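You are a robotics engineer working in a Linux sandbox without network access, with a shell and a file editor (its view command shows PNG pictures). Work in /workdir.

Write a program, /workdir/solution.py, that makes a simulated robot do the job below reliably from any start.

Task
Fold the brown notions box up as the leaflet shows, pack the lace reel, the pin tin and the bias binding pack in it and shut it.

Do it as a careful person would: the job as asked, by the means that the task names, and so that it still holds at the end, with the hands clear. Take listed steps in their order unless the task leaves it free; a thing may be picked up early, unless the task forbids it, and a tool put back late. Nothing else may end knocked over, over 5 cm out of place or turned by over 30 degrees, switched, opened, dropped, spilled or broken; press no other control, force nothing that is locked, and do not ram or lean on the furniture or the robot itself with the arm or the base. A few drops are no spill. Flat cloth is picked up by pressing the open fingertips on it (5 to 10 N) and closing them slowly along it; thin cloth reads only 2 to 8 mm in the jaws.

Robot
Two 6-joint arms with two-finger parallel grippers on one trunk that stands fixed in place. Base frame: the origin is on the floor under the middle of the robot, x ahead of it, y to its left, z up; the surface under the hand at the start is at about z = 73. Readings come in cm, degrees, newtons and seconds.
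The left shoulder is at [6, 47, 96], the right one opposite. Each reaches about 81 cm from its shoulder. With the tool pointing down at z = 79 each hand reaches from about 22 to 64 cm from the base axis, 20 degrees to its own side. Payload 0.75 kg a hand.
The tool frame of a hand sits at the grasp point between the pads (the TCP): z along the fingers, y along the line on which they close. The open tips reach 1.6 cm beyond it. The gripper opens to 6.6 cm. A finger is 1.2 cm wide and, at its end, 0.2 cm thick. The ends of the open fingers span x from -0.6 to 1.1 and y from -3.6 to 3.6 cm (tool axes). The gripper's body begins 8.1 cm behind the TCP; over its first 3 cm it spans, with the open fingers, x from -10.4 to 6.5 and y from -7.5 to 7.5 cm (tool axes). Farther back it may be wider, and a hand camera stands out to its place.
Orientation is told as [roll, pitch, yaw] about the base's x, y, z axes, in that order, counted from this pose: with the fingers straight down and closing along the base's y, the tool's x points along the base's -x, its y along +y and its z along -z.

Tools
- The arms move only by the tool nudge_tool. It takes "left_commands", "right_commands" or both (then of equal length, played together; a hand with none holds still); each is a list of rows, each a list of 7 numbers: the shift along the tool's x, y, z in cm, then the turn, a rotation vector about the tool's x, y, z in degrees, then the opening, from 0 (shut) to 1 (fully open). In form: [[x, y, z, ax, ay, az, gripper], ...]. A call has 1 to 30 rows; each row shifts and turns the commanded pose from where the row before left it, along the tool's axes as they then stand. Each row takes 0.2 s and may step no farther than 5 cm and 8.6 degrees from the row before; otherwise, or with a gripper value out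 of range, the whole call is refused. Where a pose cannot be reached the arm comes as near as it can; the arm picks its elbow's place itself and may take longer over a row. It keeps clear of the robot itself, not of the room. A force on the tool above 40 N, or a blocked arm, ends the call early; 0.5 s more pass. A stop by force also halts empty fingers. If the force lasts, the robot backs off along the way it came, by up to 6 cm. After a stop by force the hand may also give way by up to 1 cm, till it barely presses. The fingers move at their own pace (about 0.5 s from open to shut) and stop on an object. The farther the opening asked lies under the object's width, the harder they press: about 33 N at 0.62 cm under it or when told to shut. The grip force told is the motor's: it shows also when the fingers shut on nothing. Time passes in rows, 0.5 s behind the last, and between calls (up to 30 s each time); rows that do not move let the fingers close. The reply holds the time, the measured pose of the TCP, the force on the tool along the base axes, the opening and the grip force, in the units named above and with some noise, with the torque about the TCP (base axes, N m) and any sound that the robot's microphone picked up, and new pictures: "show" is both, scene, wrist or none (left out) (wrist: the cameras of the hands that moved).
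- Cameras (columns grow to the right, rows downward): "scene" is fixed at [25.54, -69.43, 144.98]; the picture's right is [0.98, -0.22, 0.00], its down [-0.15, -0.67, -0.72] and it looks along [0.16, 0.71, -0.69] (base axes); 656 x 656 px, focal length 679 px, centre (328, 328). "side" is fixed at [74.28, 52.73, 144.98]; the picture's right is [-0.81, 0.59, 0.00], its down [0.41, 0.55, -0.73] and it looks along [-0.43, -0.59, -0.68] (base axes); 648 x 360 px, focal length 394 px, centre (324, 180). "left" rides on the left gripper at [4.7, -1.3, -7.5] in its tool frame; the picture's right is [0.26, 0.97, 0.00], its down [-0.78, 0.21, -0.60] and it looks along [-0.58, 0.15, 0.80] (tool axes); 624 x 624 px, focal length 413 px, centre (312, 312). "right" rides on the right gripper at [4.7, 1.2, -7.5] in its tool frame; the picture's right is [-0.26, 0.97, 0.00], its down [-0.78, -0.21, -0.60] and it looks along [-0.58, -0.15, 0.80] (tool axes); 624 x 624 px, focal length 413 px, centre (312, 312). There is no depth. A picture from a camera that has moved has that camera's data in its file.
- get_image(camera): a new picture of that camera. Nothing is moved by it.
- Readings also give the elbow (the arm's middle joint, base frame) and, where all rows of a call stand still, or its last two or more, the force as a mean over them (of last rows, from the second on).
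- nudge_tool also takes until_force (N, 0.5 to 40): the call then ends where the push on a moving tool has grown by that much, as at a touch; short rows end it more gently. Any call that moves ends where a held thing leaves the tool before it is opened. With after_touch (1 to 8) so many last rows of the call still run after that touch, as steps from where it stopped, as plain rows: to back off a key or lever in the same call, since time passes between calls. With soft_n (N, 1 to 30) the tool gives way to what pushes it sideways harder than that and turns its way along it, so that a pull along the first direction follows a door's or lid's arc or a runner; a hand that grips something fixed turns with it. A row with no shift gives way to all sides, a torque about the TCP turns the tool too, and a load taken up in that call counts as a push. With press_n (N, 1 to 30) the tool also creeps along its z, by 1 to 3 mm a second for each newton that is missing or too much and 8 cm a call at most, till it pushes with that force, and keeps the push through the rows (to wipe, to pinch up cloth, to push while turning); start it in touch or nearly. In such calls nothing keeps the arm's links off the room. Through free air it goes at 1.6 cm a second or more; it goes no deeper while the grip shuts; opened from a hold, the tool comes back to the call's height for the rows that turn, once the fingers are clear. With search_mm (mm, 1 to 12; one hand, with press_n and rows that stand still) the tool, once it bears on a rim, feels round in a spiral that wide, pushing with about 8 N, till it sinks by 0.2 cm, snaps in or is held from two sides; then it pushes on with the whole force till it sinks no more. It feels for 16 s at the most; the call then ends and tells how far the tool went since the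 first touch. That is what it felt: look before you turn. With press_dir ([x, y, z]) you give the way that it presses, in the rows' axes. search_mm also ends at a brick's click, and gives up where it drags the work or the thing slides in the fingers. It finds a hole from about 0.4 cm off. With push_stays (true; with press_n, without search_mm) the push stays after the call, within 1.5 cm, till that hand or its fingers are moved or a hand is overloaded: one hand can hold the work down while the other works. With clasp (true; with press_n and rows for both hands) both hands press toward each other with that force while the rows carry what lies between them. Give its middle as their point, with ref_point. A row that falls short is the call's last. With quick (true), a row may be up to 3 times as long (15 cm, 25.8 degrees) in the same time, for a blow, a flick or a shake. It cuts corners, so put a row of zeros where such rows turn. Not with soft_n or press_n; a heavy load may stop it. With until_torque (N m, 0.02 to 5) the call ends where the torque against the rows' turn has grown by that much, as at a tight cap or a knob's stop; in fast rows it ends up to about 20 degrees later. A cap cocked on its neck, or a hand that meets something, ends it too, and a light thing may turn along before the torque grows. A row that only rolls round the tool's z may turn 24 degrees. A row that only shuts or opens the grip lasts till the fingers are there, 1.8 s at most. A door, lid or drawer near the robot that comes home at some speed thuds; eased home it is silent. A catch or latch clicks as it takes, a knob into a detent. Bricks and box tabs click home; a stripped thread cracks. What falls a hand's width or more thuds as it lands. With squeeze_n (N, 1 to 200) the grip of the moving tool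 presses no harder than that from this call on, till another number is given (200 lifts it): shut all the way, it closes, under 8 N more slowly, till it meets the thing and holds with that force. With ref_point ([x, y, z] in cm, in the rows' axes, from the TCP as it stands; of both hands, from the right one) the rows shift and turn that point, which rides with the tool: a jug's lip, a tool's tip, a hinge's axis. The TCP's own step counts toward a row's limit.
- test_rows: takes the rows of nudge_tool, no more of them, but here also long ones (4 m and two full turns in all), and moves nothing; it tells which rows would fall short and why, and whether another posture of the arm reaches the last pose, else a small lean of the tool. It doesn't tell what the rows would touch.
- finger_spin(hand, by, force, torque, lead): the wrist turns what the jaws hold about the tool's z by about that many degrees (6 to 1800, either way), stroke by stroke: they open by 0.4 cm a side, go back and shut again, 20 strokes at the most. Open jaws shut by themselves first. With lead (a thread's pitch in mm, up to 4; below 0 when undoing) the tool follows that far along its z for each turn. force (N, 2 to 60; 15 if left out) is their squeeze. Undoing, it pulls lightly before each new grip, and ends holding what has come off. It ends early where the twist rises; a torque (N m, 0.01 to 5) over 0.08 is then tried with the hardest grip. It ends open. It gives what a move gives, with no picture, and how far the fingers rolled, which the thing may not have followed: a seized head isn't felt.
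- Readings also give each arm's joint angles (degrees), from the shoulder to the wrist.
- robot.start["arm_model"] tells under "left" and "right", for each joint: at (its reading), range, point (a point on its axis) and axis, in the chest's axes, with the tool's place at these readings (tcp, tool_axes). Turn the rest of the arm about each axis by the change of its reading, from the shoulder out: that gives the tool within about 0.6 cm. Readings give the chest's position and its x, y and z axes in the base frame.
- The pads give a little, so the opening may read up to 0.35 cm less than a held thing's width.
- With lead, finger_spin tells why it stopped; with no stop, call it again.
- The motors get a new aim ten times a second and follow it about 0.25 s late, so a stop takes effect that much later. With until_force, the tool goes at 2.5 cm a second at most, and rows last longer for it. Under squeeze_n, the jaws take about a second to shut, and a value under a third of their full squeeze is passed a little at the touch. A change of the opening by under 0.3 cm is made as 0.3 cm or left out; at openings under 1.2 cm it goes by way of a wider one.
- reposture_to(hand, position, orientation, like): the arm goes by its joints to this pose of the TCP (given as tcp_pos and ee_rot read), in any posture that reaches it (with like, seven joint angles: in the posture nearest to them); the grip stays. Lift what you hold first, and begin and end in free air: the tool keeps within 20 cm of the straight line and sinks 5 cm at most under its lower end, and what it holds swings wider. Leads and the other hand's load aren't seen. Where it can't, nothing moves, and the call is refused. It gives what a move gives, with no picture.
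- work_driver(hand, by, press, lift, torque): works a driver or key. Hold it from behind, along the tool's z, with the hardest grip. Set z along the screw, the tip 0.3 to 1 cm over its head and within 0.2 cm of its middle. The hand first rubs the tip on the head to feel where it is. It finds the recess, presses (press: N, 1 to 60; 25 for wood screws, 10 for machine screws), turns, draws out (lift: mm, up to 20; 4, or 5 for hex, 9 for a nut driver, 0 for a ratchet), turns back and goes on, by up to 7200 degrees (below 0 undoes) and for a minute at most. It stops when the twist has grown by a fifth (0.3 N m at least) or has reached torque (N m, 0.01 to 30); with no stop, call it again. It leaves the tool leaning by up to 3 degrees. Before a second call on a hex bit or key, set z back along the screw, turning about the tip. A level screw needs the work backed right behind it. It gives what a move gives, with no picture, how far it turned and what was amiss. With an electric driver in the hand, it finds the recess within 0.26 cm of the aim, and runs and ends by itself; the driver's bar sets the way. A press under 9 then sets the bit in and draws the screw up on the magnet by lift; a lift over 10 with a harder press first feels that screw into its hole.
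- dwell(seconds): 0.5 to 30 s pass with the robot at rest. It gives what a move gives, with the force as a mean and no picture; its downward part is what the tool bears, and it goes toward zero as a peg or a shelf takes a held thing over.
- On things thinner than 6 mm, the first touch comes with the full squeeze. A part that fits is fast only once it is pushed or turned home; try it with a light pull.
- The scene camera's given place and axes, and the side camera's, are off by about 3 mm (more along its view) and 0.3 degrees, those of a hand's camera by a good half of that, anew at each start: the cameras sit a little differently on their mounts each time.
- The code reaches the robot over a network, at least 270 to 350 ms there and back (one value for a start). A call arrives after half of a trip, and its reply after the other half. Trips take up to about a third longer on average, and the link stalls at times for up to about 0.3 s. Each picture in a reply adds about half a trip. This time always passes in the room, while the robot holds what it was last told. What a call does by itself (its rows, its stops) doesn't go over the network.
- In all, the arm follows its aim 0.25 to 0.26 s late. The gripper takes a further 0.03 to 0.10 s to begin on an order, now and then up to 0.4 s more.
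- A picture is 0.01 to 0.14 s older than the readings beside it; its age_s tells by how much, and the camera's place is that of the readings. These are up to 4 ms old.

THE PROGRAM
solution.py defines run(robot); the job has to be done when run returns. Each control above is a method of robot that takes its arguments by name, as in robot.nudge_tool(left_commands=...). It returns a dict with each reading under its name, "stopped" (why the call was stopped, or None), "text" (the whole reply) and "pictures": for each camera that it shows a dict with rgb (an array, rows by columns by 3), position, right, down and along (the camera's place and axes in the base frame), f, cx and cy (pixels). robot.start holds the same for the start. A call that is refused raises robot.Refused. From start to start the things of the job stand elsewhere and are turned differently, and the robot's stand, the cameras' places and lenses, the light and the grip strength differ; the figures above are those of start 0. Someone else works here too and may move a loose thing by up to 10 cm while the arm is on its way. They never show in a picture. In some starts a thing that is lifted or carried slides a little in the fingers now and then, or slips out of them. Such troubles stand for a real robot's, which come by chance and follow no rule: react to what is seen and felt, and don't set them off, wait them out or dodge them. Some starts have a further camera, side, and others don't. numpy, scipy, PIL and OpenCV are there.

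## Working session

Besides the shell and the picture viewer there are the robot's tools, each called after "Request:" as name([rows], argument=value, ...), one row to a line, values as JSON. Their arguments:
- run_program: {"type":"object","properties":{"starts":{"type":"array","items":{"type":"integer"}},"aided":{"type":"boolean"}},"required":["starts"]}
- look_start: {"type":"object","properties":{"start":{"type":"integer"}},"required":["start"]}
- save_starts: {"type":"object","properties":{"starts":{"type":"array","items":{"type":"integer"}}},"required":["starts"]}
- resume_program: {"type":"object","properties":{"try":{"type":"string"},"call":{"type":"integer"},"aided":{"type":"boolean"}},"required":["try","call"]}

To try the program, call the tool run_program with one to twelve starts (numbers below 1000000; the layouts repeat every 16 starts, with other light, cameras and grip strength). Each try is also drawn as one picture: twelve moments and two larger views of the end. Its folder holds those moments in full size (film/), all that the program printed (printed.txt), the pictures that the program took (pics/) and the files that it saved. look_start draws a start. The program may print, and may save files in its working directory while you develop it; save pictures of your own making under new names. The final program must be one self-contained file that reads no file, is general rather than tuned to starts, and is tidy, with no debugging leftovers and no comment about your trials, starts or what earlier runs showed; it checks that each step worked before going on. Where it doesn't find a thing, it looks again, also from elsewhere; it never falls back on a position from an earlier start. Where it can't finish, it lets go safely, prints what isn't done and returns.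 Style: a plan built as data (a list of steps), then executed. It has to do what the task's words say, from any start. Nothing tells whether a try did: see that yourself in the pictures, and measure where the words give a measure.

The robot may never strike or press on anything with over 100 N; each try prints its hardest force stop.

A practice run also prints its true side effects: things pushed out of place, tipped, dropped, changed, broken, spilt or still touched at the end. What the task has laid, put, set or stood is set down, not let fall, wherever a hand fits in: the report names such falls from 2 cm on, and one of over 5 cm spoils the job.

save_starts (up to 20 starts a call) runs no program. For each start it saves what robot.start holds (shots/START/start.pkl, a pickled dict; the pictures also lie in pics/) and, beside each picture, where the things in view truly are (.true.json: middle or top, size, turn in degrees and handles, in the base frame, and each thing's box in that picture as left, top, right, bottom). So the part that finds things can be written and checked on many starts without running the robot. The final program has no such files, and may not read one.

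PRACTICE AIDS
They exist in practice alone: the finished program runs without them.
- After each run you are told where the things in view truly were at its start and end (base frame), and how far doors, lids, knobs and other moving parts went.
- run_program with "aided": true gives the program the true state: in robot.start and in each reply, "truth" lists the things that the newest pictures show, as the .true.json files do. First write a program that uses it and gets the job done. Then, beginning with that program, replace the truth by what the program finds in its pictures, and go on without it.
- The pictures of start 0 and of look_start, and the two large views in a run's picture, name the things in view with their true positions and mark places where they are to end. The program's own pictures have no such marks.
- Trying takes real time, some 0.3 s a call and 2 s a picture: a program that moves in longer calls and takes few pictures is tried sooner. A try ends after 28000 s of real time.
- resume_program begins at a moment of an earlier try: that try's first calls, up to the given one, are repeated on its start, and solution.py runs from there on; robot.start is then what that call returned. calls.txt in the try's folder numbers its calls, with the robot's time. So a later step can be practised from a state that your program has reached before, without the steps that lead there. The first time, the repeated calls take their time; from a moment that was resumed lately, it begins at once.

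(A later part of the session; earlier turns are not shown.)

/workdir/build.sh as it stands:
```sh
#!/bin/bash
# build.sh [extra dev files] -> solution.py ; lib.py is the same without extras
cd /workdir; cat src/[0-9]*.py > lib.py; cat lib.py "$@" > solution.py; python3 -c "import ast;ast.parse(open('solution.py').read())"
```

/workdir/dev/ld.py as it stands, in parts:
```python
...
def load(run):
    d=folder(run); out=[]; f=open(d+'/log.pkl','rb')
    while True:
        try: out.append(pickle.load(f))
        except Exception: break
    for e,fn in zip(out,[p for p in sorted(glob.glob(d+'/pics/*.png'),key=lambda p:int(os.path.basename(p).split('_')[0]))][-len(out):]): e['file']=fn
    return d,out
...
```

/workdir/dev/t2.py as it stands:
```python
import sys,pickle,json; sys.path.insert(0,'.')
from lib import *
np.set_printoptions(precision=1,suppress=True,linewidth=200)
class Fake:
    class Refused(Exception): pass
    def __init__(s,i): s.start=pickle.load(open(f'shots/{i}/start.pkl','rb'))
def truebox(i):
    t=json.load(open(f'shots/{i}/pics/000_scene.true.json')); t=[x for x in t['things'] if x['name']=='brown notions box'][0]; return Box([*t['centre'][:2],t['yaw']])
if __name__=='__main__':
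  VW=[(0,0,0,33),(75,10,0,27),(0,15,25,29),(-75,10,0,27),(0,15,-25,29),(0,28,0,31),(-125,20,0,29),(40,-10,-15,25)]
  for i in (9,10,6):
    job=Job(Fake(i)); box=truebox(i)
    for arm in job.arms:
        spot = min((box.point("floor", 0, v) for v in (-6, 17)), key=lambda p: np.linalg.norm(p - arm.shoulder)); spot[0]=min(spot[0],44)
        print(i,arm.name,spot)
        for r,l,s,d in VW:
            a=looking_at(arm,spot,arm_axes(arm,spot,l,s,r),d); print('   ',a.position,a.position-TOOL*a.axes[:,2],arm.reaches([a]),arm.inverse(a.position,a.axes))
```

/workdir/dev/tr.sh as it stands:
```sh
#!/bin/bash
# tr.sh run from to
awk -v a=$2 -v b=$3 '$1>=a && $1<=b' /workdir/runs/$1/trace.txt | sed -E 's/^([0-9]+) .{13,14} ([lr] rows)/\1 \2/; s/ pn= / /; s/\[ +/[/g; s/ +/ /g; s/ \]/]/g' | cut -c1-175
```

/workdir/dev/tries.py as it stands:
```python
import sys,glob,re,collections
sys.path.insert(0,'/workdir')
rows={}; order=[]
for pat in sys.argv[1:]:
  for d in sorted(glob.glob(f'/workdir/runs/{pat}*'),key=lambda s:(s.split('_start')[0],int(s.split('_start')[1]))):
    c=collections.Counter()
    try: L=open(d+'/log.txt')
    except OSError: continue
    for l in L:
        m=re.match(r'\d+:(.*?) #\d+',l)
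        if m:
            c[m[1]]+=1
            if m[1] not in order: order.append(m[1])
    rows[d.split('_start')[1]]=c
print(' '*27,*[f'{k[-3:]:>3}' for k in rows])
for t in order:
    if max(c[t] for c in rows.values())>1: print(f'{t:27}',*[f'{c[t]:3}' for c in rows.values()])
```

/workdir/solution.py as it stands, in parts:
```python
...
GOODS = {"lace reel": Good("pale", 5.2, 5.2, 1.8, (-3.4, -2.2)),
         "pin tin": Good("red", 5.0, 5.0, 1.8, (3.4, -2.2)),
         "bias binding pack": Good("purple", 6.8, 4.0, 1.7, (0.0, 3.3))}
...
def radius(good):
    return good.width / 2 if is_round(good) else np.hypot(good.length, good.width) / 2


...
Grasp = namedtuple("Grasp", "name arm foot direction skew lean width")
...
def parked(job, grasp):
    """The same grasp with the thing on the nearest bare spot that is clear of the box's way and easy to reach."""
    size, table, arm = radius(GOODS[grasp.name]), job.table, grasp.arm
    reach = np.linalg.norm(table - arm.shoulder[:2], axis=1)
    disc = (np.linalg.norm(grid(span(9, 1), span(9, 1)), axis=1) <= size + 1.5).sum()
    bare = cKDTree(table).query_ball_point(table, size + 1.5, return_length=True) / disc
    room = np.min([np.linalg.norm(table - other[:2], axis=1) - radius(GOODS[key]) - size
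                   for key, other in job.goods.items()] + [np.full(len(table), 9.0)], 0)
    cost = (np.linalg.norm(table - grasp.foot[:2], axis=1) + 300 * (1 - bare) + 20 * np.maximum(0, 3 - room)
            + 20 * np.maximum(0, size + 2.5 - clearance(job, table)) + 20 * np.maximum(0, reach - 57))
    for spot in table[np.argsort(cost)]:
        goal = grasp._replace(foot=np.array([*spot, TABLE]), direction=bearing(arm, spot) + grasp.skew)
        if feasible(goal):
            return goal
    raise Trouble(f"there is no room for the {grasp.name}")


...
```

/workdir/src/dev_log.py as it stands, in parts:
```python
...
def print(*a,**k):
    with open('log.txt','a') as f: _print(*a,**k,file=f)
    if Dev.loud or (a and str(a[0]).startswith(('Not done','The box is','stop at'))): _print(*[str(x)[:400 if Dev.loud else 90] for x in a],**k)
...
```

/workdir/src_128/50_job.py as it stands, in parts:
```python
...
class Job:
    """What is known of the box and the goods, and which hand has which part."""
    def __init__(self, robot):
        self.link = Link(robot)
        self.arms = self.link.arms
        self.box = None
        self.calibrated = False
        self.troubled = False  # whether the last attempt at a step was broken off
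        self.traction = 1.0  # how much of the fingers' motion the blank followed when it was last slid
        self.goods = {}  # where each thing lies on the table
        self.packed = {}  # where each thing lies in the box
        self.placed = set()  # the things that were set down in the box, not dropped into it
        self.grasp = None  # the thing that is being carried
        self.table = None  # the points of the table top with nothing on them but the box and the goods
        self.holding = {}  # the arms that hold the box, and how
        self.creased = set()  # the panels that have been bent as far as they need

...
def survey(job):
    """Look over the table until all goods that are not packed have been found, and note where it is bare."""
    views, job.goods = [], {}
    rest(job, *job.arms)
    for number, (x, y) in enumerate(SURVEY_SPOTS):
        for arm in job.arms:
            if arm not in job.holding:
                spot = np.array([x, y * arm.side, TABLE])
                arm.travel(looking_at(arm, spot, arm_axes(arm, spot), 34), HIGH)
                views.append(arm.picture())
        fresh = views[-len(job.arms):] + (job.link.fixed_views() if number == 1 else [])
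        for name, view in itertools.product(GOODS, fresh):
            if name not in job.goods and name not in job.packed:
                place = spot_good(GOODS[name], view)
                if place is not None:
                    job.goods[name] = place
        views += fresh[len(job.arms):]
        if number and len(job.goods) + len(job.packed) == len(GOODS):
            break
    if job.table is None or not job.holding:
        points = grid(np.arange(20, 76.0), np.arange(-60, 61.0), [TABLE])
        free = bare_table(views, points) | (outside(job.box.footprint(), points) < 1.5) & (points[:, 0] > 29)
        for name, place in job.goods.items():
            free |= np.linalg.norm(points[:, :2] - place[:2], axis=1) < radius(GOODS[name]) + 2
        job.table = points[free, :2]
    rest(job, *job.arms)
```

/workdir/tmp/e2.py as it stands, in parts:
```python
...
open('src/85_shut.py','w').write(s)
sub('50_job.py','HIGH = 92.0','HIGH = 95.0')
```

```bash
cd /workdir; python3 dev/tries.py 131; for d in runs/131_*; do echo "== $d"; grep -v "^[0-9]*:" $d/log.txt | grep -v "click\|The box is" | cut -c1-170; done; grep -h '!' runs/131_*/log.txt | cut -c1-150 | head -50
```

```text
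                             96  97  98  99 102 103 105 106 107 110 111 118
get the lace reel out of t    1   0   0   0   3   0   0   0   0   0   3   1
get the pin tin out of the    1   0   1   2   0   0   1   0   1   1   1   0
get the bias binding pack     1   0   1   0   1   1   1   0   1   2   0   3
lay the blank ready           2   2   2   2   2   2   2   2   2   2   2   2
fold the near side up         4   4   5   4   4   4   4   4   4   4   4   4
fold the far side up          4   4   5   4   4   4   4   4   4   4   4   4
lift the inner wall           2   2   3   2   2   2   2   2   2   2   2   2
crease the far wing           2   2   2   2   2   2   2   2   2   2   2   2
crease the near wing          2   3   2   2   2   2   2   2   2   2   2   2
== runs/131_start102
get the lace reel out of the way: the lace reel is not properly in the hand
== runs/131_start103
== runs/131_start105
== runs/131_start106
== runs/131_start107
== runs/131_start110
get the bias binding pack out of the way: the bias binding pack is not properly in the hand
== runs/131_start111
get the lace reel out of the way: the lace reel is not properly in the hand
== runs/131_start118
   #77 stopped in row 5 (left hand): the held thing left the tool; the commanded pose is now the measured one
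get the bias binding pack out of the way: the bias binding pack has slipped from the hand
== runs/131_start96
== runs/131_start97
   #348 stopped in row 5 (left hand): the force on the tool passed its limit at 40 N (the readings are from after the 
crease the near wing: stopped in row 5 (left hand): the force on the tool passed its limit at 40 N (the readings are from after the stop); the commanded pose is now the m
== runs/131_start98
== runs/131_start99
get the pin tin out of the way: the pin tin is not properly in the hand
295:crease the wall top #302 t=604 [ 38.9  12.1 180. ] [ 0.1 -0.4 -1. ] WT=38/43! IW=26/24
302:roll the inner wall over #315 t=643 [ 38.8  12.  180. ] [ 0.  -0.5 -0. ] LS=89/85! RS=89/87 LF=89/79! RF=89/81! FW=90/35! WT=70/43! IW=110/24!
315:lock the tabs #327 t=669 [ 38.9   7.2 180.8] [ 0.2 -0.4 -0.2] WT=87/70! IW=92/110!
327:press the tabs home #339 t=691 [ 38.5   7.1 180.5] [-0.2 -0.4 -0.5] WT=90/81! IW=89/98!
339:set the far back ear squar #351 t=712 [ 38.8   7.1 180.2] [ 0.  -0.5 -0.8] LB=88/88 WT=90/85! IW=89/94!
351:set the near back ear squa #356 t=722 [ 38.8   7.1 180.4] [-0.  -0.5 -0.6] RB=92/89 WT=90/85! IW=90/94!
356:fold the back wall up #371 t=761 [ 38.2   6.6 180.8] [-0.1 -0.5 -0.2] WT=90/85! IW=90/96! BW=35/34
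371:crease the far wing #378 t=782 [ 38.1   6.7 180.2] [-0.1 -0.3 -0.8] LS=93/90 WT=90/85! IW=89/96! LW=58
378:crease the far wing #391 t=812 [ 38.1   6.6 179. ] [-0.  -0.3 -1. ] LS=93/89! WT=90/85! IW=89/96! BW=32/35 LID=5 LW=92
391:crease the near wing #398 t=837 [ 39.1   9.1 193.7] [-0.  -0.4 -0.3] WT=90/85! IW=89/96! RW=59
398:crease the near wing #412 t=874 [ 39.    9.2 193.7] [ 0.  -0.4 -0.3] WT=90/85! IW=89/96! RW=95
412:crease the flap #420 t=896 [ 38.4   6.8 180.4] [-0.1 -0.5 -0.6] WT=90/85! IW=90/96! BW=24/27 FL=44/48!
420:stand the box ready for pa #428 t=912 [ 38.7   0.5 180.2] [ 0.  -0.5 -0.8] WT=90/83! IW=90/96! FL=44/48!
428:pack the lace reel #442 t=939 [ 38.6   0.5 180.1] [-0.1 -0.5 -0.9] WT=90/83! IW=90/96! LID=5/0!
442:pack the pin tin #457 t=971 [ 38.6   0.6 180.5] [-0.1 -0.4 -0.5] LS=89 WT=90/83! IW=89/96! LID=4/0!
457:pack the bias binding pack #472 t=1003 [ 38.6   0.5 180.2] [-0.1 -0.5 -0.8] WT=92/83! IW=91/96!
472:shut the lid #502 t=1079 [ 38.7   0.7 180.6] [-0.1 -0.4 -0.4] BW=87/27! LID=89/92 FL=95/88!
260:roll the inner wall over #273 t=557 [ 37.5 -14.7  -2.5] [-0.1 -0.5 -0.5] LS=89/86 RS=89/85! LF=89/80! RF=89/79! FW=90/35! WT=70/36! IW=110/24!
273:lock the tabs #287 t=586 [38.2 -6.8  0.2] [-0.4 -0.4  0.2] WT=87/69! IW=92/111!
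287:press the tabs home #299 t=608 [38.6 -7.   0.6] [-0.  -0.6 -0.4] LS=92/89 WT=90/83! IW=89/96!
299:set the far back ear squar #308 t=625 [38.7 -7.   0.7] [ 0.  -0.5 -0.3] RB=88/88 WT=91/84! IW=90/95!
308:set the near back ear squa #313 t=635 [38.5 -7.1 -0. ] [-0.  -0.5 -0. ] LB=89/89 WT=90/84! IW=89/95!
313:fold the back wall up #328 t=674 [38.1 -6.5 -0.8] [-0.1 -0.4 -0.8] WT=91/84! IW=90/96! BW=34/34 LID=3/-0
328:crease the far wing #335 t=695 [38.1 -6.5 -0.2] [-0.1 -0.5 -0.2] WT=91/84! IW=90/96! RW=58
335:crease the far wing #345 t=721 [38.1 -6.5  0. ] [-0.1 -0.5 -1. ] WT=91/84! IW=90/96! RW=88
345:crease the near wing #353 t=747 [ 39.   -9.1 -14.2] [-0.1 -0.5 -0.2] LS=89/89 WT=91/84! IW=90/96! LID=-0 LW=59
353:crease the near wing #364 t=778 [ 39.1  -9.2 -14.2] [-0.  -0.5 -0.2] WT=91/84! IW=90/96! LW=92
364:crease the flap #372 t=801 [38.1 -6.6 -0.7] [-0.1 -0.4 -0.7] WT=91/84! IW=90/96! BW=25/27 LID=5 FL=44/48!
372:stand the box ready for pa #379 t=816 [38.1 -0.2 -0. ] [ 0.  -0.6 -0. ] WT=90/83! IW=89/96! FL=44/48!
379:pack the lace reel #394 t=846 [37.9 -0.1 -0.7] [-0.2 -0.5 -0.7] WT=91/83! IW=90/96! FL=44/48!
394:pack the pin tin #409 t=876 [38.2 -0.2 -0.1] [ 0.1 -0.6 -0.1] WT=90/83! IW=89/96! FL=44/48!
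409:pack the bias binding pack #424 t=907 [38.  -0.2 -0.4] [-0.1 -0.6 -0.4] LS=92/89 WT=91/83! IW=89/96! FL=44/48!
424:shut the lid #453 t=980 [38.1 -0.2 -0.8] [ 0.  -0.5 -0.8] BW=89/27! LID=93/92 FL=87/88
260:fold the front wall up #268 t=549 [ 38.7 -14.6   0. ] [0.2 0.1 0. ] LS=82/78! FW=40/40 IW=32/30
268:crease the wall top #276 t=569 [ 38.8 -14.6   0.1] [0.2 0.1 0.1] LS=81/78! FW=34/31 WT=38/45! IW=26/22!
276:roll the inner wall over #289 t=606 [ 38.7 -14.4   0.2] [0.2 0.2 0.2] LS=89/87 RS=89/86 LF=89/80! RF=89/80! RB=83/87! FW=90/31! WT=70/45! IW=110/2
289:lock the tabs #301 t=632 [38.4 -7.6  1.3] [-0.1 -0.6  2.3] WT=87/72! IW=92/109!
301:press the tabs home #313 t=655 [38.6 -6.9 -0.1] [0.1 0.1 0.9] LS=93/90 WT=90/82! IW=89/97!
394:stand the box ready for pa #402 t=879 [37.9 -0.3  0.4] [-0.   0.1  0.4] LF=85/90!
402:pack the lace reel #417 t=910 [37.7 -0.3 -0.6] [-0.   0.1 -0.6] LF=85/90! WT=91/87! BW=23/24 LID=1/1 RW=93/93
417:pack the pin tin #432 t=942 [37.8 -0.4 -0. ] [ 0.1  0.  -0. ] LF=85/90!
432:pack the bias binding pack #447 t=976 [37.8 -0.4  0. ] [0.1 0.1 0. ] LF=85/90! WT=91/87!
447:shut the lid #476 t=1051 [37.8 -0.5  0.1] [0.1 0.1 0.1] RS=93/89! LF=85/90! BW=89/24! LID=93/93 FL=87/87
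119:fold the near side up #126 t=218 [ 38.5 -14.5   0. ] [-0.  -0.2  0. ] LS=71/67!
245:roll the inner wall over #257 t=524 [ 37.9 -14.6  -1.2] [-0.  -0.2 -0.2] LS=89/86 RS=89/87 LF=89/80! RF=89/81! RB=81/85! FW=90/34! WT=70/37! IW=11
257:lock the tabs #269 t=550 [38.8 -7.5 -0.1] [-0.  -0.7 -0.1] WT=87/71! IW=92/110!
269:press the tabs home #282 t=573 [38.8 -7.1  0.2] [-0.  -0.2  0.2] WT=90/80! IW=89/98!
361:stand the box ready for pa #369 t=787 [37.9 -0.2  0.2] [-0.1 -0.2  0.2] LF=86/90!
369:pack the lace reel #384 t=817 [37.5 -0.4 -0.7] [ 0.  -0.4  0.3] LF=86/90! WT=92/87! RW=97/94
384:pack the pin tin #399 t=847 [37.6 -0.2 -0.5] [ 0.1 -0.2  0.5] LF=86/90! RB=87/87 WT=92/87!
```

View /workdir/runs/131_start118/film.png

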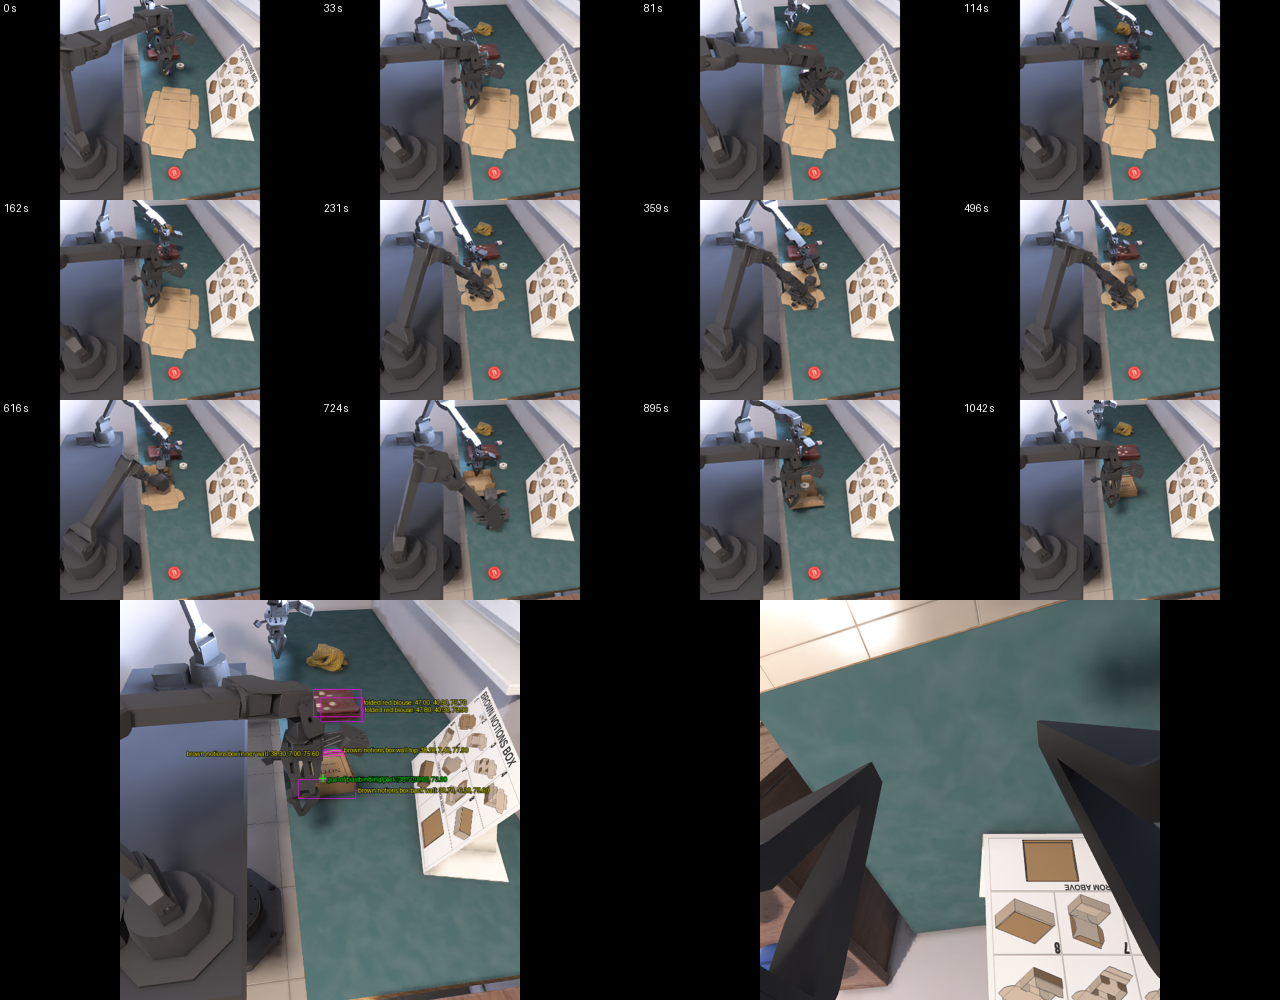

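```bash
cd /workdir; head -12 runs/131_start118/log.txt | cut -c1-160; dev/tr.sh 131_start118 66 112 | cut -c1-170; cat > tmp/a.py <<'E'
import sys,re; sys.path.insert(0,'dev')
from ld import *
d,L=load('131_118'); last={}
for e in L:
    for k in ('folded red blouse','bias binding pack','lace reel'):
        t=e['truth'].get(k)
        if t and last.get(k)!=t['centre']: last[k]=t['centre']; print(e['n'],e['tag'],k,t['centre'],t.get('size'))
E
python3 tmp/a.py; dev/tr.sh 131_start97 338 356 | cut -c1-190
```

```text
0:find the blank #42 t=71 [ 43.3 -15.8 162.8] [-0.2 -0.4 -0.2]
42:find the goods #56 t=93 [ 43.3 -15.8 162.8] [-0.2 -0.4 -0.2]
56:get the lace reel out of t #69 t=113 [ 43.3 -15.8 162.8] [-0.2 -0.4 -0.2]
   #77 stopped in row 5 (left hand): the held thing left the tool; the commanded pose is now the measured one
69:get the bias binding pack  #79 t=132 [ 43.3 -15.8 162.8] [-0.2 -0.4 -0.2]
get the bias binding pack out of the way: the bias binding pack has slipped from the hand
84:get the bias binding pack  #98 t=159 [ 43.3 -15.8 162.8] [-0.2 -0.4 -0.2]
98:get the bias binding pack  #111 t=181 [ 43.3 -15.8 162.8] [-0.2 -0.4 -0.2]
111:lay the blank ready #130 t=212 [ 40.5   9.6 178.9] [-0.  -0.4 -1.1]
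130:lay the blank ready #146 t=235 [ 38.8  12.3 179.9] [-0.  -0.3 -1.1]
146:fold the near side up #167 t=268 [ 39.1  12.4 179.9] [-0.  -0.3 -0.1] RS=23/20
167:fold the near side up #178 t=289 [ 39.3  12.4 179.5] [-0.  -0.3 -0.5] RS=33/31
66 l rows=7 tip=[56.9 22.16 80.06] off=[-0.16 0.19 -0.14] rot=[0.2 0.6 -0.] F=[1. -1. -6.] w=5.85 g=0.1 
67 l rows=2 tip=[56.89 22.15 81.87] off=[-0.17 0.18 -0.12] rot=[0.1 0.5 -0.1] F=[1. -0. -6.] w=5.85 g=0.0 
68 l rows=4 tip=[52.46 24.31 81.26] off=[-0.18 0.18 -0.27] rot=[0.3 0.7 -0.] F=[6. -2. 2.] w=6.6 g=0.2 
70 l rows=2 tip=[52.4 24.31 81.78] off=[-0.25 0.18 -0.22] rot=[0.2 0.8 0.] F=[1. -0. -7.] w=6.6 g=0.1 
71 l rows=9 tip=[39.79 16.14 81.53] off=[-0.07 -0.07 -0.03] rot=[0.1 0. -0.2] F=[2. -3. 3.] w=6.6 g=0.1 
73 l rows=5 tip=[43.79 16.35 73.71] off=[-0.29 0.22 0.1] rot=[0.2 0.2 -0.1] F=[-2. 2. 3.] w=6.6 g=0.0 
74 l rows=7 tip=[43.82 16.35 73.58] off=[-0.25 0.23 -0.02] rot=[0.1 0.2 -0.2] F=[-3. 2. 4.] w=3.94 g=7.8 
75 l rows=1 tip=[43.79 16.45 75.42] off=[-0.27 0.32 -0.18] rot=[0.4 0.4 -0.1] F=[4. -3. -7.] w=3.94 g=7.4 
76 l rows=3 tip=[43.89 16.37 78.93] off=[-0.18 0.24 -0.07] rot=[0.2 0.4 0.1] F=[1. -0. -7.] w=3.94 g=7.8 
77 l rows=11 tip=[54.67 29.66 79.] off=[-6.4 -24.31 -0.61] rot=[0.1 0.7 -9.9] F=[5. -0. 0.] w=1.34 g=0.1 stopped in row 5 (left hand): the held t 
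78 r rows=2 tip=[29.69 -33.04 97.35] off=[-0.32 -0.04 -0.05] rot=[-0. -0.1 0.1] F=[-6. -2. -4.] w=6.6 g=0.1 
79 l rows=6 tip=[61.02 54.37 79.2] off=[-0.05 0.35 -0.4] rot=[0.2 0.6 0.1] F=[-14. -1. 2.] w=0.0 g=3.9 
80 l rows=3 tip=[60.6 54.18 82.3] off=[0.04 0.23 -0.26] rot=[0. 0.4 0.] F=[16. 1. -4.] w=0.0 g=4.4 
81 l rows=6 tip=[60.43 54.08 94.55] off=[-0.12 0.13 -0.44] rot=[-0.1 0.8 0.1] F=[1. -0. -6.] w=0.0 g=4.7 
82 l rows=0 tip=[60.54 54.06 94.9] off=[-0.03 0.12 -0.1] rot=[-0.1 0.2 0.1] F=[20. 4. 3.] w=0.0 g=4.0 
83 r rows=8 tip=[29.9 -33. 100.37] off=[-0.1 -0. -0.03] rot=[-0.1 0.1 0.] F=[1. 0. -6.] w=6.6 g=0.1 
84 r rows=0 tip=[30.12 -32.94 100.39] off=[0.11 0.06 -0.01] rot=[0.1 -0.2 0.] F=[-4. -3. -1.] w=6.6 g=0.0 
85 l rows=10 tip=[30.04 32.77 97.46] off=[0.04 -0.22 0.06] rot=[-0.2 -0. 0.1] F=[8. -4. 2.] w=6.6 g=0.0 
86 r rows=2 tip=[29.99 -33. 97.42] off=[0. 0.01 0.02] rot=[-0.1 0.2 0.1] F=[0. -0. 3.] w=6.6 g=0.0 
87 l rows=6 tip=[37.5 35.27 94.99] off=[-0.2 0.16 -0.09] rot=[-0.1 0.2 0.1] F=[-8. 3. -1.] w=6.6 g=0.0 
89 r rows=6 tip=[37.51 -35.17 94.96] off=[-0.2 -0.06 -0.12] rot=[-0.1 0.2 -0.1] F=[-7. -2. -1.] w=6.6 g=0.1 
91 l rows=7 tip=[51.33 32.74 94.82] off=[-0.21 0.07 -0.26] rot=[0.1 0.3 -0.4] F=[-13. 3. -4.] w=6.6 g=0.0 
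93 r rows=7 tip=[51.4 -32.74 94.93] off=[-0.15 -0.08 -0.15] rot=[0. 0.3 0.1] F=[-12. -3. -2.] w=6.6 g=0.0 
97 l rows=8 tip=[30.14 32.99 97.5] off=[0.14 0. 0.1] rot=[-0.3 -0. -0.1] F=[7. -4. 2.] w=6.6 g=0.1 
98 r rows=8 tip=[30.2 -32.77 97.55] off=[0.2 0.23 0.15] rot=[0.1 0.1 -0.1] F=[8. 4. 2.] w=6.6 g=0.1 
99 l rows=8 tip=[45.96 23.29 81.36] off=[-0.41 0.15 -0.21] rot=[0.1 0.4 -0.1] F=[-7. 4. 2.] w=6.6 g=0.1 
101 l rows=5 tip=[49.36 22.97 73.46] off=[-0.26 0.12 -0.14] rot=[0.1 0.2 0.1] F=[-4. 2. 4.] w=6.6 g=0.1 
102 l rows=7 tip=[49.32 23.09 73.26] off=[-0.29 0.24 -0.34] rot=[0.2 0.5 -0.1] F=[-6. 3. 4.] w=3.96 g=7.9 
103 l rows=1 tip=[49.4 23.06 75.21] off=[-0.23 0.22 -0.39] rot=[0.1 0.4 -0.] F=[5. -3. -6.] w=3.96 g=7.8 
104 l rows=3 tip=[49.43 23.12 78.67] off=[-0.19 0.27 -0.32] rot=[0.3 0.4 0.2] F=[1. 0. -8.] w=3.96 g=8.2 
105 l rows=9 tip=[60.99 54.32 79.46] off=[-0.09 0.3 -0.14] rot=[0.2 0.3 0.1] F=[-15. -2. 1.] w=3.96 g=7.4 
106 l rows=3 tip=[61.03 54.26 75.19] off=[-0.05 0.24 0.09] rot=[0.2 0. 0.] F=[1. 0. 3.] w=3.96 g=8.2 
107 l rows=2 tip=[60.92 54.22 73.55] off=[-0.16 0.21 -0.05] rot=[0.1 0.3 0.] F=[-3. 0. 4.] w=3.96 g=8.7 
108 l rows=7 tip=[60.89 54.09 79.74] off=[-0.19 0.08 -0.37] rot=[-0.2 0.4 0.1] F=[2. 0. -6.] w=4.76 g=0.0 
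109 l rows=2 tip=[60.9 54.09 81.72] off=[-0.17 0.08 -0.28] rot=[-0.2 0.4 -0.] F=[1. -0. -7.] w=4.76 g=0.1 
110 l rows=4 tip=[56.16 53.45 81.19] off=[-0.05 0.07 -0.34] rot=[-0.2 0.3 -0.1] F=[1. -0. 1.] w=6.56 g=0.1 
112 r rows=6 tip=[33.03 -36.63 86.16] off=[0.2 -0. 0.1] rot=[-0. 0.2 -0.2] F=[2. 1. 5.] w=6.6 g=0.0 
5 find the blank folded red blouse [47.5, 40.7, 73.9] [18.1, 23.8, 1.8]
5 find the blank bias binding pack [44.5, 16.5, 73.8] [6.8, 4.0, 1.7]
5 find the blank lace reel [55.2, 22.4, 73.9] [5.2, 5.2, 1.8]
38 find the blank folded red blouse [46.8, 41.5, 75.7] [18.1, 23.8, 1.8]
46 find the goods folded red blouse [47.5, 40.7, 73.9] [18.1, 23.8, 1.8]
69 get the lace reel out of the way lace reel [57.3, 22.3, 73.9] [5.2, 5.2, 1.8]
88 get the bias binding pack out of the way bias binding pack [50.1, 23.3, 73.8] [6.8, 4.0, 1.7]
111 get the bias binding pack out of the way folded red blouse [46.8, 41.5, 75.7] [18.1, 23.8, 1.8]
111 get the bias binding pack out of the way bias binding pack [61.4, 54.8, 73.8] [6.8, 4.0, 1.7]
431 pack the lace reel folded red blouse [47.8, 40.3, 73.9] [18.1, 23.8, 1.8]
442 pack the lace reel lace reel [41.5, 2.4, 74.2] [5.2, 5.2, 1.8]
446 pack the pin tin folded red blouse [47.0, 40.9, 75.7] [18.1, 23.8, 1.8]
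461 pack the bias binding pack folded red blouse [47.8, 40.3, 73.9] [18.1, 23.8, 1.8]
472 pack the bias binding pack bias binding pack [39.0, -2.5, 74.1] [6.8, 4.0, 1.7]
476 shut the lid folded red blouse [47.0, 40.9, 75.7] [18.1, 23.8, 1.8]
502 shut the lid bias binding pack [39.1, -2.4, 74.1] [6.8, 4.0, 1.7]
502 shut the lid lace reel [41.5, 2.5, 74.2] [5.2, 5.2, 1.8]
338 l rows=2 tip=[32.52 17.35 94.79] off=[0.04 0.03 -0.2] rot=[0.4 0. -0.4] F=[1. -1. -6.] w=6.43 g=0.0 
339 l rows=15 tip=[34.87 19.42 86.46] off=[0.05 0.17 -0.] rot=[0.5 0. -0.2] F=[1. 0. 4.] w=4.03 g=0.0 
340 l rows=26 tip=[36.29 8.72 82.84] off=[0.01 -0.31 0.16] rot=[-0.4 -0.8 -1.] F=[-5. 2. 2.] w=0.2 g=33.1 
341 l rows=15 tip=[36.17 17.72 88.35] off=[0.29 0.16 -0.07] rot=[0.1 0. 0.] F=[8. -4. -4.] w=2.48 g=0.0 
342 l rows=4 tip=[35.95 17.89 95.02] off=[0.08 0.32 0.03] rot=[0.5 0.3 -0.1] F=[2. -3. -5.] w=2.48 g=0.0 
343 l rows=16 tip=[37.4 14.45 94.56] off=[0.11 -0.03 0.03] rot=[-0. -0.2 -0.3] F=[1. -2. 4.] w=6.61 g=0.2 
345 r rows=2 tip=[37.39 -15.29 73.88] off=[-0.03 0.1 -0.07] rot=[0.3 -0.4 -0.2] F=[4. 5. 11.] w=0.83 g=33.1 
346 l rows=2 tip=[37.32 14.54 94.77] off=[0.05 0.05 -0.23] rot=[0.3 0.1 -0.3] F=[2. -2. -6.] w=6.61 g=0.1 
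347 l rows=27 tip=[38.09 19.37 85.12] off=[-0.22 0.16 -0.05] rot=[0.3 0.3 0.1] F=[-6. 2. 4.] w=6.61 g=0.2 
348 l rows=5 tip=[36.19 11.1 80.43] off=[0.06 0.34 0.12] rot=[0.2 0.4 -0.] F=[3. -3. 0.] w=6.61 g=0.0 stopped in row 5 (left hand): the force 
349 r rows=2 tip=[37.36 -15.36 73.88] off=[-0.05 0.04 -0.07] rot=[0.3 -0.3 -0.1] F=[4. 5. 8.] w=0.83 g=33.3 
350 l rows=8 tip=[36.35 14.26 80.94] off=[-0.13 0.25 -0.17] rot=[0. -0.3 -0.1] F=[5. -2. -9.] w=6.61 g=0.0 
351 l rows=6 tip=[36.38 14.15 94.87] off=[-0.11 0.15 -0.13] rot=[-0. -0.3 0.2] F=[0. 0. -6.] w=6.61 g=0.0 
352 l rows=0 tip=[36.43 14.09 94.81] off=[-0.05 0.08 -0.18] rot=[0.3 0.1 -0.2] F=[-6. 1. 3.] w=6.61 g=0.1 
353 r rows=10 tip=[37.36 -15.66 79.92] off=[-0.04 -0.25 -0.03] rot=[-0.3 0.2 0.1] F=[1. 1. -6.] w=3.02 g=0.0 
354 r rows=3 tip=[37.33 -15.67 83.84] off=[-0.07 -0.26 -0.16] rot=[-0.2 0.2 0.1] F=[0. 1. -6.] w=3.02 g=0.1 
355 r rows=0 tip=[37.41 -15.53 83.94] off=[0.01 -0.12 -0.06] rot=[-0.1 0.1 0.2] F=[-7. -8. 0.] w=3.02 g=0.0 
356 r rows=10 tip=[34.76 -16.42 86.02] off=[-0.02 -0.02 -0.03] rot=[-0.2 -0. -0.1] F=[8. 9. -3.] w=6.61 g=0.1 
```

```bash
cd /workdir; cat > tmp/e.py <<'E'
from dev.ed import sub, cut
sub('50_job.py','''        self.table = None  # the points of the table top with nothing on them but the box and the goods
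''','''        self.table = np.empty((0, 2))  # the points of the table top with nothing on them but the box and the goods
''')
sub('50_job.py','''    if job.table is None or not job.holding:
''','''    if not len(job.table) or not job.holding:
''')
sub('60_goods.py','''    size, table, arm = radius(GOODS[grasp.name]), job.table, grasp.arm
''','''    size, table, arm = radius(GOODS[grasp.name]), job.table, grasp.arm
''')
E
PYTHONPATH=. python3 tmp/e.py; ./build.sh; python3 - <<'E'
import sys; sys.path.insert(0,'dev')
from t2 import *
job=Job(Fake(0)); job.box=truebox(0); print(job.front_station)
g=Grasp('pin tin',job.arms[1],np.array([40,-30,73.]),0,0,10,6.6)
try: parked(job,g)
except Trouble as t: print('trouble',t)
E
python3 -m dev.dry 0 6 11 | cut -c1-160; awk 'length>120' solution.py | wc -l; grep -n "truth\|Dev\|open(\|pickle\|sleep" solution.py; grep -n "print(" solution.py; grep -n "#" solution.py | grep -v -- "-----" | cut -c1-150; md5sum solution.py; cp solution.py final_v1.py
```

```text
[ 38.3 -11.    0. ]
trouble there is no room for the pin tin
0 lace [40. 34.] clear 3.4; pin  [ 43. -37.] clear 2.5; bias [50. 35.] clear 3.1; The box is folded, packed and shut.
   t=946 
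6 lace [57. 22.] clear 2.8; bias [63. 51.] clear 24.4; The box is folded, packed and shut.
   t=931 
11 pin  [ 57. -24.] clear 2.5; The box is folded, packed and shut.
   t=905 
0
547:    def footprint(self):
1253:        free = bare_table(views, points) | (outside(job.box.footprint(), points) < 1.5) & (points[:, 0] > 29)
1379:    sliding = [*job.box.footprint(), *first.footprint(), first.point("floor", 0, -19)[:2]]
2389:            print(f"{step.title}: {trouble}")
2397:            print("Not done: " + "; ".join(step.title for step in plan[number:] if step.vital))
2400:        print("The box is folded, packed and shut.")
84:TIP = 1.6  # from the TCP to the fingertips
86:ROWS = 30  # to a call
87:TOOL = 19.97  # from the wrist to the TCP
92:GIVE = np.array([0.87, 0.26, 0.2, 0.69, 0.33, 8.0])  # degrees that each joint yields to a N m
93:ERROR_SPREAD = np.r_[[1.5] * 6, [0.2] * 3]  # of the joints' zeros and of the camera's turn on its mount
97:BODY = 15.0, 83.0  # how far forward and up the robot's platform goes
445:SKIN = 0.15  # half the thickness of the card
446:TABS = 3.1, 6.4  # where the inner wall's tabs and the floor's slots begin and end, to either side
1062:SIGHT = unit([-0.4, 0, 0.92])  # the clearest line of sight of a hand camera, in tool axes
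1064:HIGH = 95.0  # a height that clears the raised lid
1066:# roll of the tool, lean along the arm, lean across it, distance of the camera
1080:        self.troubled = False  # whether the last attempt at a step was broken off
1081:        self.traction = 1.0  # how much of the fingers' motion the blank followed when it was last slid
1082:        self.goods = {}  # where each thing lies on the table
1083:        self.packed = {}  # where each thing lies in the box
1084:        self.placed = set()  # the things that were set down in the box, not dropped into it
1085:        self.grasp = None  # the thing that is being carried
1086:        self.table = np.empty((0, 2))  # the points of the table top with nothing on them but the box and the goods
1087:        self.holding = {}  # the arms that hold the box, and how
1088:        self.creased = set()  # the panels that have been bent as far as they need
1799:# where the front hand takes the front wall: how far from its middle, and how high the fingertips are
1867:    job.box = bent(48, max(top + 5, 35), max(inner, 40))  # as it springs back if it is let go from here on
1884:            if arm.width > 1.0:  # the squeeze sags as the card yields, and a fresh grip restores it
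1997:TAPER = 18.0  # the angle between the side of a finger and its axis
2327:# A step is tried until its check holds. One that is not vital only prepares the way for later steps.
026e3247049e5f284a5b224a50866347  solution.py
```

Request:
run_program(starts=[1008,1009,1010,1011,1012,1013,1014,1015,1016,1017], aided=false)

```text
start 1008: the program ran to its end; ended at 1092 s after 519 calls; force stops 0; side effects: none; picture: runs/132_start1008/film.png
truly, at the start (base frame, cm): brown notions box middle [44.3, -9.5, 73.1], turned -12.0 degrees; lace reel middle [39.6, 27.9, 73.9], turned -58.0 degrees; brown notions box inside top [44.3, -9.4, 73.3], turned -12.0 degrees; pin tin middle [42.2, -35.8, 73.9], turned -175.0 degrees; bias binding pack middle [36.0, 19.7, 73.8], turned -165.0 degrees; brown notions box front wall middle [42.4, -18.7, 73.1], turned to -0.0 degrees (shut 90.0, open 0.0); brown notions box wall top middle [41.8, -21.3, 73.1], turned to -0.0 degrees (shut 90.0, open 0.0); brown notions box left front ear middle [31.5, -16.6, 73.1], turned to -0.0 degrees (shut 90.0, open 0.0); brown notions box left lid wing middle [38.2, 10.5, 73.1], turned to 0.0 degrees (shut 90.0, open 0.0); brown notions box inner wall middle [41.3, -24.0, 73.1], turned to 0.0 degrees (shut 90.0, open 0.0); brown notions box left side middle [33.4, -7.3, 73.1], turned to 0.0 degrees (shut 90.0, open 0.0); brown notions box left back ear middle [35.3, 1.8, 73.1], turned to 0.0 degrees (shut 90.0, open 0.0); brown notions box right front ear middle [53.2, -21.1, 73.1], turned to -0.0 degrees (shut 90.0, open 0.0); brown notions box lid middle [48.0, 8.2, 73.1], turned to -0.0 degrees (shut 90.0, open 0.0); brown notions box right side middle [55.1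, -11.8, 73.1], turned to 0.0 degrees (shut 90.0, open 0.0); brown notions box lid flap middle [49.7, 16.4, 73.1], turned to 0.0 degrees (shut 90.0, open 0.0)
truly, at the end (base frame, cm): brown notions box middle [37.9, -0.3, 73.1], turned 0.0 degrees; lace reel middle [34.4, -3.1, 74.2], turned -137.0 degrees; pin tin middle [40.8, -1.9, 74.2], turned -103.0 degrees; bias binding pack middle [38.4, 2.7, 74.1], turned 180.0 degrees; folded red blouse middle [46.8, 51.5, 75.7], turned -89.0 degrees; brown notions box wall top middle [37.9, -6.9, 78.0], turned to 87.1 degrees (shut 90.0, open 0.0); brown notions box left front ear middle [32.2, -6.9, 75.6], turned to 89.6 degrees (shut 90.0, open 0.0); folded red blouse middle [47.5, 50.7, 73.9], turned -91.0 degrees; brown notions box left back ear middle [31.9, 6.2, 75.6], turned to 89.4 degrees (shut 90.0, open 0.0); brown notions box front wall middle [37.9, -7.3, 75.6], turned to 89.4 degrees (shut 90.0, open 0.0); brown notions box back wall middle [37.9, 6.7, 75.6], turned to 87.4 degrees (shut 90.0, open 0.0); brown notions box inner wall middle [37.9, -6.6, 75.6], turned to 92.0 degrees (shut 90.0, open 0.0); brown notions box lid flap middle [37.9, -6.1, 75.9], turned to 86.4 degrees (shut 90.0, open 0.0); brown notions box right front ear middle [43.7, -6.9, 75.6], turned to 89.6 degrees (shut 90.0, open 0.0); brown notions box right back ear middle [43.8, 6.3, 75.6], turned to 89.4 degrees (shut 90.0, open 0.0); brown notions box lid middle [37.9, 0.4, 77.9], turned to 93.2 degrees (shut 90.0, open 0.0)
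truly, parts that move: brown notions box front wall turns from 90 (shut) to 0 (open) degrees: -0 at the start, -0 to 90.6 on the way, 89.4 at the end; brown notions box wall top turns from 90 (shut) to 0 (open) degrees: -0 at the start, -0 to 87.1 on the way, 87.1 at the end; brown notions box left front ear turns from 90 (shut) to 0 (open) degrees: -0 at the start, -16.6 to 151.9 on the way, 89.6 at the end; brown notions box left lid wing turns from 90 (shut) to 0 (open) degrees: 0 at the start, 0 to 165.7 on the way, 91.3 at the end; brown notions box inner wall turns from 90 (shut) to 0 (open) degrees: 0 at the start, 0 to 109.8 on the way, 92 at the end; brown notions box left side turns from 90 (shut) to 0 (open) degrees: 0 at the start, 0 to 145.2 on the way, 89.4 at the end; brown notions box left back ear turns from 90 (shut) to 0 (open) degrees: 0 at the start, -16.7 to 156.8 on the way, 89.4 at the end; brown notions box right front ear turns from 90 (shut) to 0 (open) degrees: -0 at the start, -12 to 150.8 on the way, 89.6 at the end
The box is folded, packed and shut.

start 1009: the program ran to its end; ended at 1024 s after 469 calls; force stops 0; side effects: none; picture: runs/132_start1009/film.png
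truly, at the start (base frame, cm): brown notions box middle [46.9, -4.3, 73.1], turned 11.0 degrees; lace reel middle [45.8, 33.4, 73.9], turned 19.0 degrees; brown notions box inside top [46.9, -4.2, 73.3], turned 11.0 degrees; pin tin middle [53.5, -39.7, 73.9], turned -34.0 degrees; bias binding pack middle [33.1, 33.8, 73.8], turned 93.0 degrees; brown notions box lid flap middle [41.9, 21.6, 73.1], turned to 0.0 degrees (shut 90.0, open 0.0); brown notions box lid middle [43.5, 13.4, 73.1], turned to -0.0 degrees (shut 90.0, open 0.0); brown notions box right lid wing middle [53.2, 15.6, 73.1], turned to 0.0 degrees (shut 90.0, open 0.0); brown notions box left lid wing middle [33.6, 11.8, 73.1], turned to 0.0 degrees (shut 90.0, open 0.0); brown notions box left side middle [36.1, -6.5, 73.1], turned to 0.0 degrees (shut 90.0, open 0.0); folded red blouse middle [46.8, 51.5, 75.7], turned -89.0 degrees; brown notions box back wall middle [45.2, 4.8, 73.1], turned to -0.0 degrees (shut 90.0, open 0.0); brown notions box left back ear middle [34.3, 2.6, 73.1], turned to 0.0 degrees (shut 90.0, open 0.0); folded red blouse middle [47.5, 50.7, 73.9], turned -91.0 degrees; brown notions box left front ear middle [37.9, -15.8, 73.1], turned to -0.0 degrees (shut 90.0, open 0.0); brown notions box right back ear middle [56.0, 6.9, 73.1], turned to 0.0 degrees (shut 90.0, open 0.0)
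truly, at the end (base frame, cm): brown notions box middle [38.2, -0.5, 73.1], turned 0.0 degrees; brown notions box inside top [38.2, -0.3, 73.3], turned 0.0 degrees; pin tin middle [41.4, -2.1, 74.2], turned 47.0 degrees; bias binding pack middle [38.1, 2.9, 74.1], turned -1.0 degrees; folded red blouse middle [46.8, 51.5, 75.7], turned -89.0 degrees; brown notions box wall top middle [38.3, -7.1, 78.0], turned to 90.2 degrees (shut 90.0, open 0.0); folded red blouse middle [47.5, 50.7, 73.9], turned -91.0 degrees; brown notions box left front ear middle [32.5, -7.1, 75.6], turned to 89.6 degrees (shut 90.0, open 0.0); brown notions box left back ear middle [32.2, 6.1, 75.6], turned to 89.4 degrees (shut 90.0, open 0.0); brown notions box front wall middle [38.3, -7.4, 75.6], turned to 89.4 degrees (shut 90.0, open 0.0); brown notions box back wall middle [38.2, 6.6, 75.6], turned to 87.4 degrees (shut 90.0, open 0.0); brown notions box inner wall middle [38.3, -6.7, 75.6], turned to 89.0 degrees (shut 90.0, open 0.0); brown notions box lid flap middle [38.3, -6.2, 75.8], turned to 86.2 degrees (shut 90.0, open 0.0); brown notions box right front ear middle [44.0, -7.0, 75.6], turned to 89.6 degrees (shut 90.0, open 0.0); brown notions box right back ear middle [44.2, 6.2, 75.6], turned to 89.4 degrees (shut 90.0, open 0.0); brown notions box lid middle [38.2, 0.2, 77.8], turned to 93.4 degrees (shut 90.0, open 0.0)
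truly, parts that move: brown notions box lid flap turns from 90 (shut) to 0 (open) degrees: 0 at the start, 0 to 115.3 on the way, 86.2 at the end; brown notions box lid turns from 90 (shut) to 0 (open) degrees: -0 at the start, -0.6 to 93.4 on the way, 93.4 at the end; brown notions box right lid wing turns from 90 (shut) to 0 (open) degrees: 0 at the start, 0 to 172 on the way, 96 at the end; brown notions box left lid wing turns from 90 (shut) to 0 (open) degrees: 0 at the start, 0 to 164.6 on the way, 94.2 at the end; brown notions box left side turns from 90 (shut) to 0 (open) degrees: 0 at the start, 0 to 145.2 on the way, 89.4 at the end; brown notions box back wall turns from 90 (shut) to 0 (open) degrees: -0 at the start, -2.1 to 90.6 on the way, 87.4 at the end; brown notions box left back ear turns from 90 (shut) to 0 (open) degrees: 0 at the start, -16.7 to 153.4 on the way, 89.4 at the end; brown notions box left front ear turns from 90 (shut) to 0 (open) degrees: -0 at the start, -16.6 to 151.5 on the way, 89.6 at the end
The box is folded, packed and shut.

start 1010: the program ran to its end; ended at 1019 s after 481 calls; force stops 0; side effects: none; picture: runs/132_start1010/film.png
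truly, at the start (base frame, cm): brown notions box middle [45.8, -3.9, 73.1], turned 17.0 degrees; lace reel middle [55.0, 27.6, 73.9], turned 76.0 degrees; brown notions box inside top [45.8, -3.8, 73.3], turned 17.0 degrees; pin tin middle [51.6, -29.7, 73.9], turned -10.0 degrees; bias binding pack middle [41.5, 31.0, 73.8], turned 178.0 degrees; brown notions box left side middle [35.2, -7.1, 73.1], turned to 0.0 degrees (shut 90.0, open 0.0); brown notions box left front ear middle [38.0, -16.2, 73.1], turned to -0.0 degrees (shut 90.0, open 0.0); brown notions box left back ear middle [32.6, 1.7, 73.1], turned to 0.0 degrees (shut 90.0, open 0.0); brown notions box front wall middle [48.5, -12.8, 73.1], turned to -0.0 degrees (shut 90.0, open 0.0); brown notions box lid flap middle [38.1, 21.4, 73.1], turned to 0.0 degrees (shut 90.0, open 0.0); brown notions box wall top middle [49.3, -15.5, 73.1], turned to -0.0 degrees (shut 90.0, open 0.0); brown notions box back wall middle [43.1, 5.0, 73.1], turned to -0.0 degrees (shut 90.0, open 0.0); brown notions box inner wall middle [50.1, -18.0, 73.1], turned to 0.0 degrees (shut 90.0, open 0.0); brown notions box lid middle [40.6, 13.4, 73.1], turned to -0.0 degrees (shut 90.0, open 0.0); brown notions box right lid wing middle [50.0, 16.6, 73.1], turned to 0.0 degrees (shut 90.0, open 0.0); brown notions box left lid wing middle [30.9, 10.8, 73.1], turned to 0.0 degrees (shut 90.0, open 0.0)
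truly, at the end (base frame, cm): brown notions box middle [37.6, -0.1, 73.1], turned 0.0 degrees; lace reel middle [34.0, -2.7, 74.2], turned 26.0 degrees; brown notions box inside top [37.6, 0.1, 73.3], turned 0.0 degrees; pin tin middle [40.9, -2.1, 74.2], turned 59.0 degrees; bias binding pack middle [38.3, 3.4, 74.1], turned -179.0 degrees; button bowl middle [44.0, -62.0, 87.4], turned 0.0 degrees; brown notions box wall top middle [37.6, -6.7, 77.9], turned to 91.1 degrees (shut 90.0, open 0.0); folded red blouse middle [41.8, 56.5, 75.7], turned -89.0 degrees; brown notions box left front ear middle [31.8, -6.7, 75.6], turned to 89.6 degrees (shut 90.0, open 0.0); brown notions box left back ear middle [31.6, 6.5, 75.6], turned to 89.6 degrees (shut 90.0, open 0.0); folded red blouse middle [42.5, 55.7, 73.9], turned -91.0 degrees; brown notions box front wall middle [37.6, -7.0, 75.6], turned to 89.4 degrees (shut 90.0, open 0.0); brown notions box back wall middle [37.6, 6.9, 75.6], turned to 89.9 degrees (shut 90.0, open 0.0); brown notions box inner wall middle [37.6, -6.3, 75.6], turned to 88.1 degrees (shut 90.0, open 0.0); brown notions box lid flap middle [37.6, -5.9, 75.5], turned to 87.9 degrees (shut 90.0, open 0.0); button middle [44.7, -64.1, 85.0], turned -160.0 degrees
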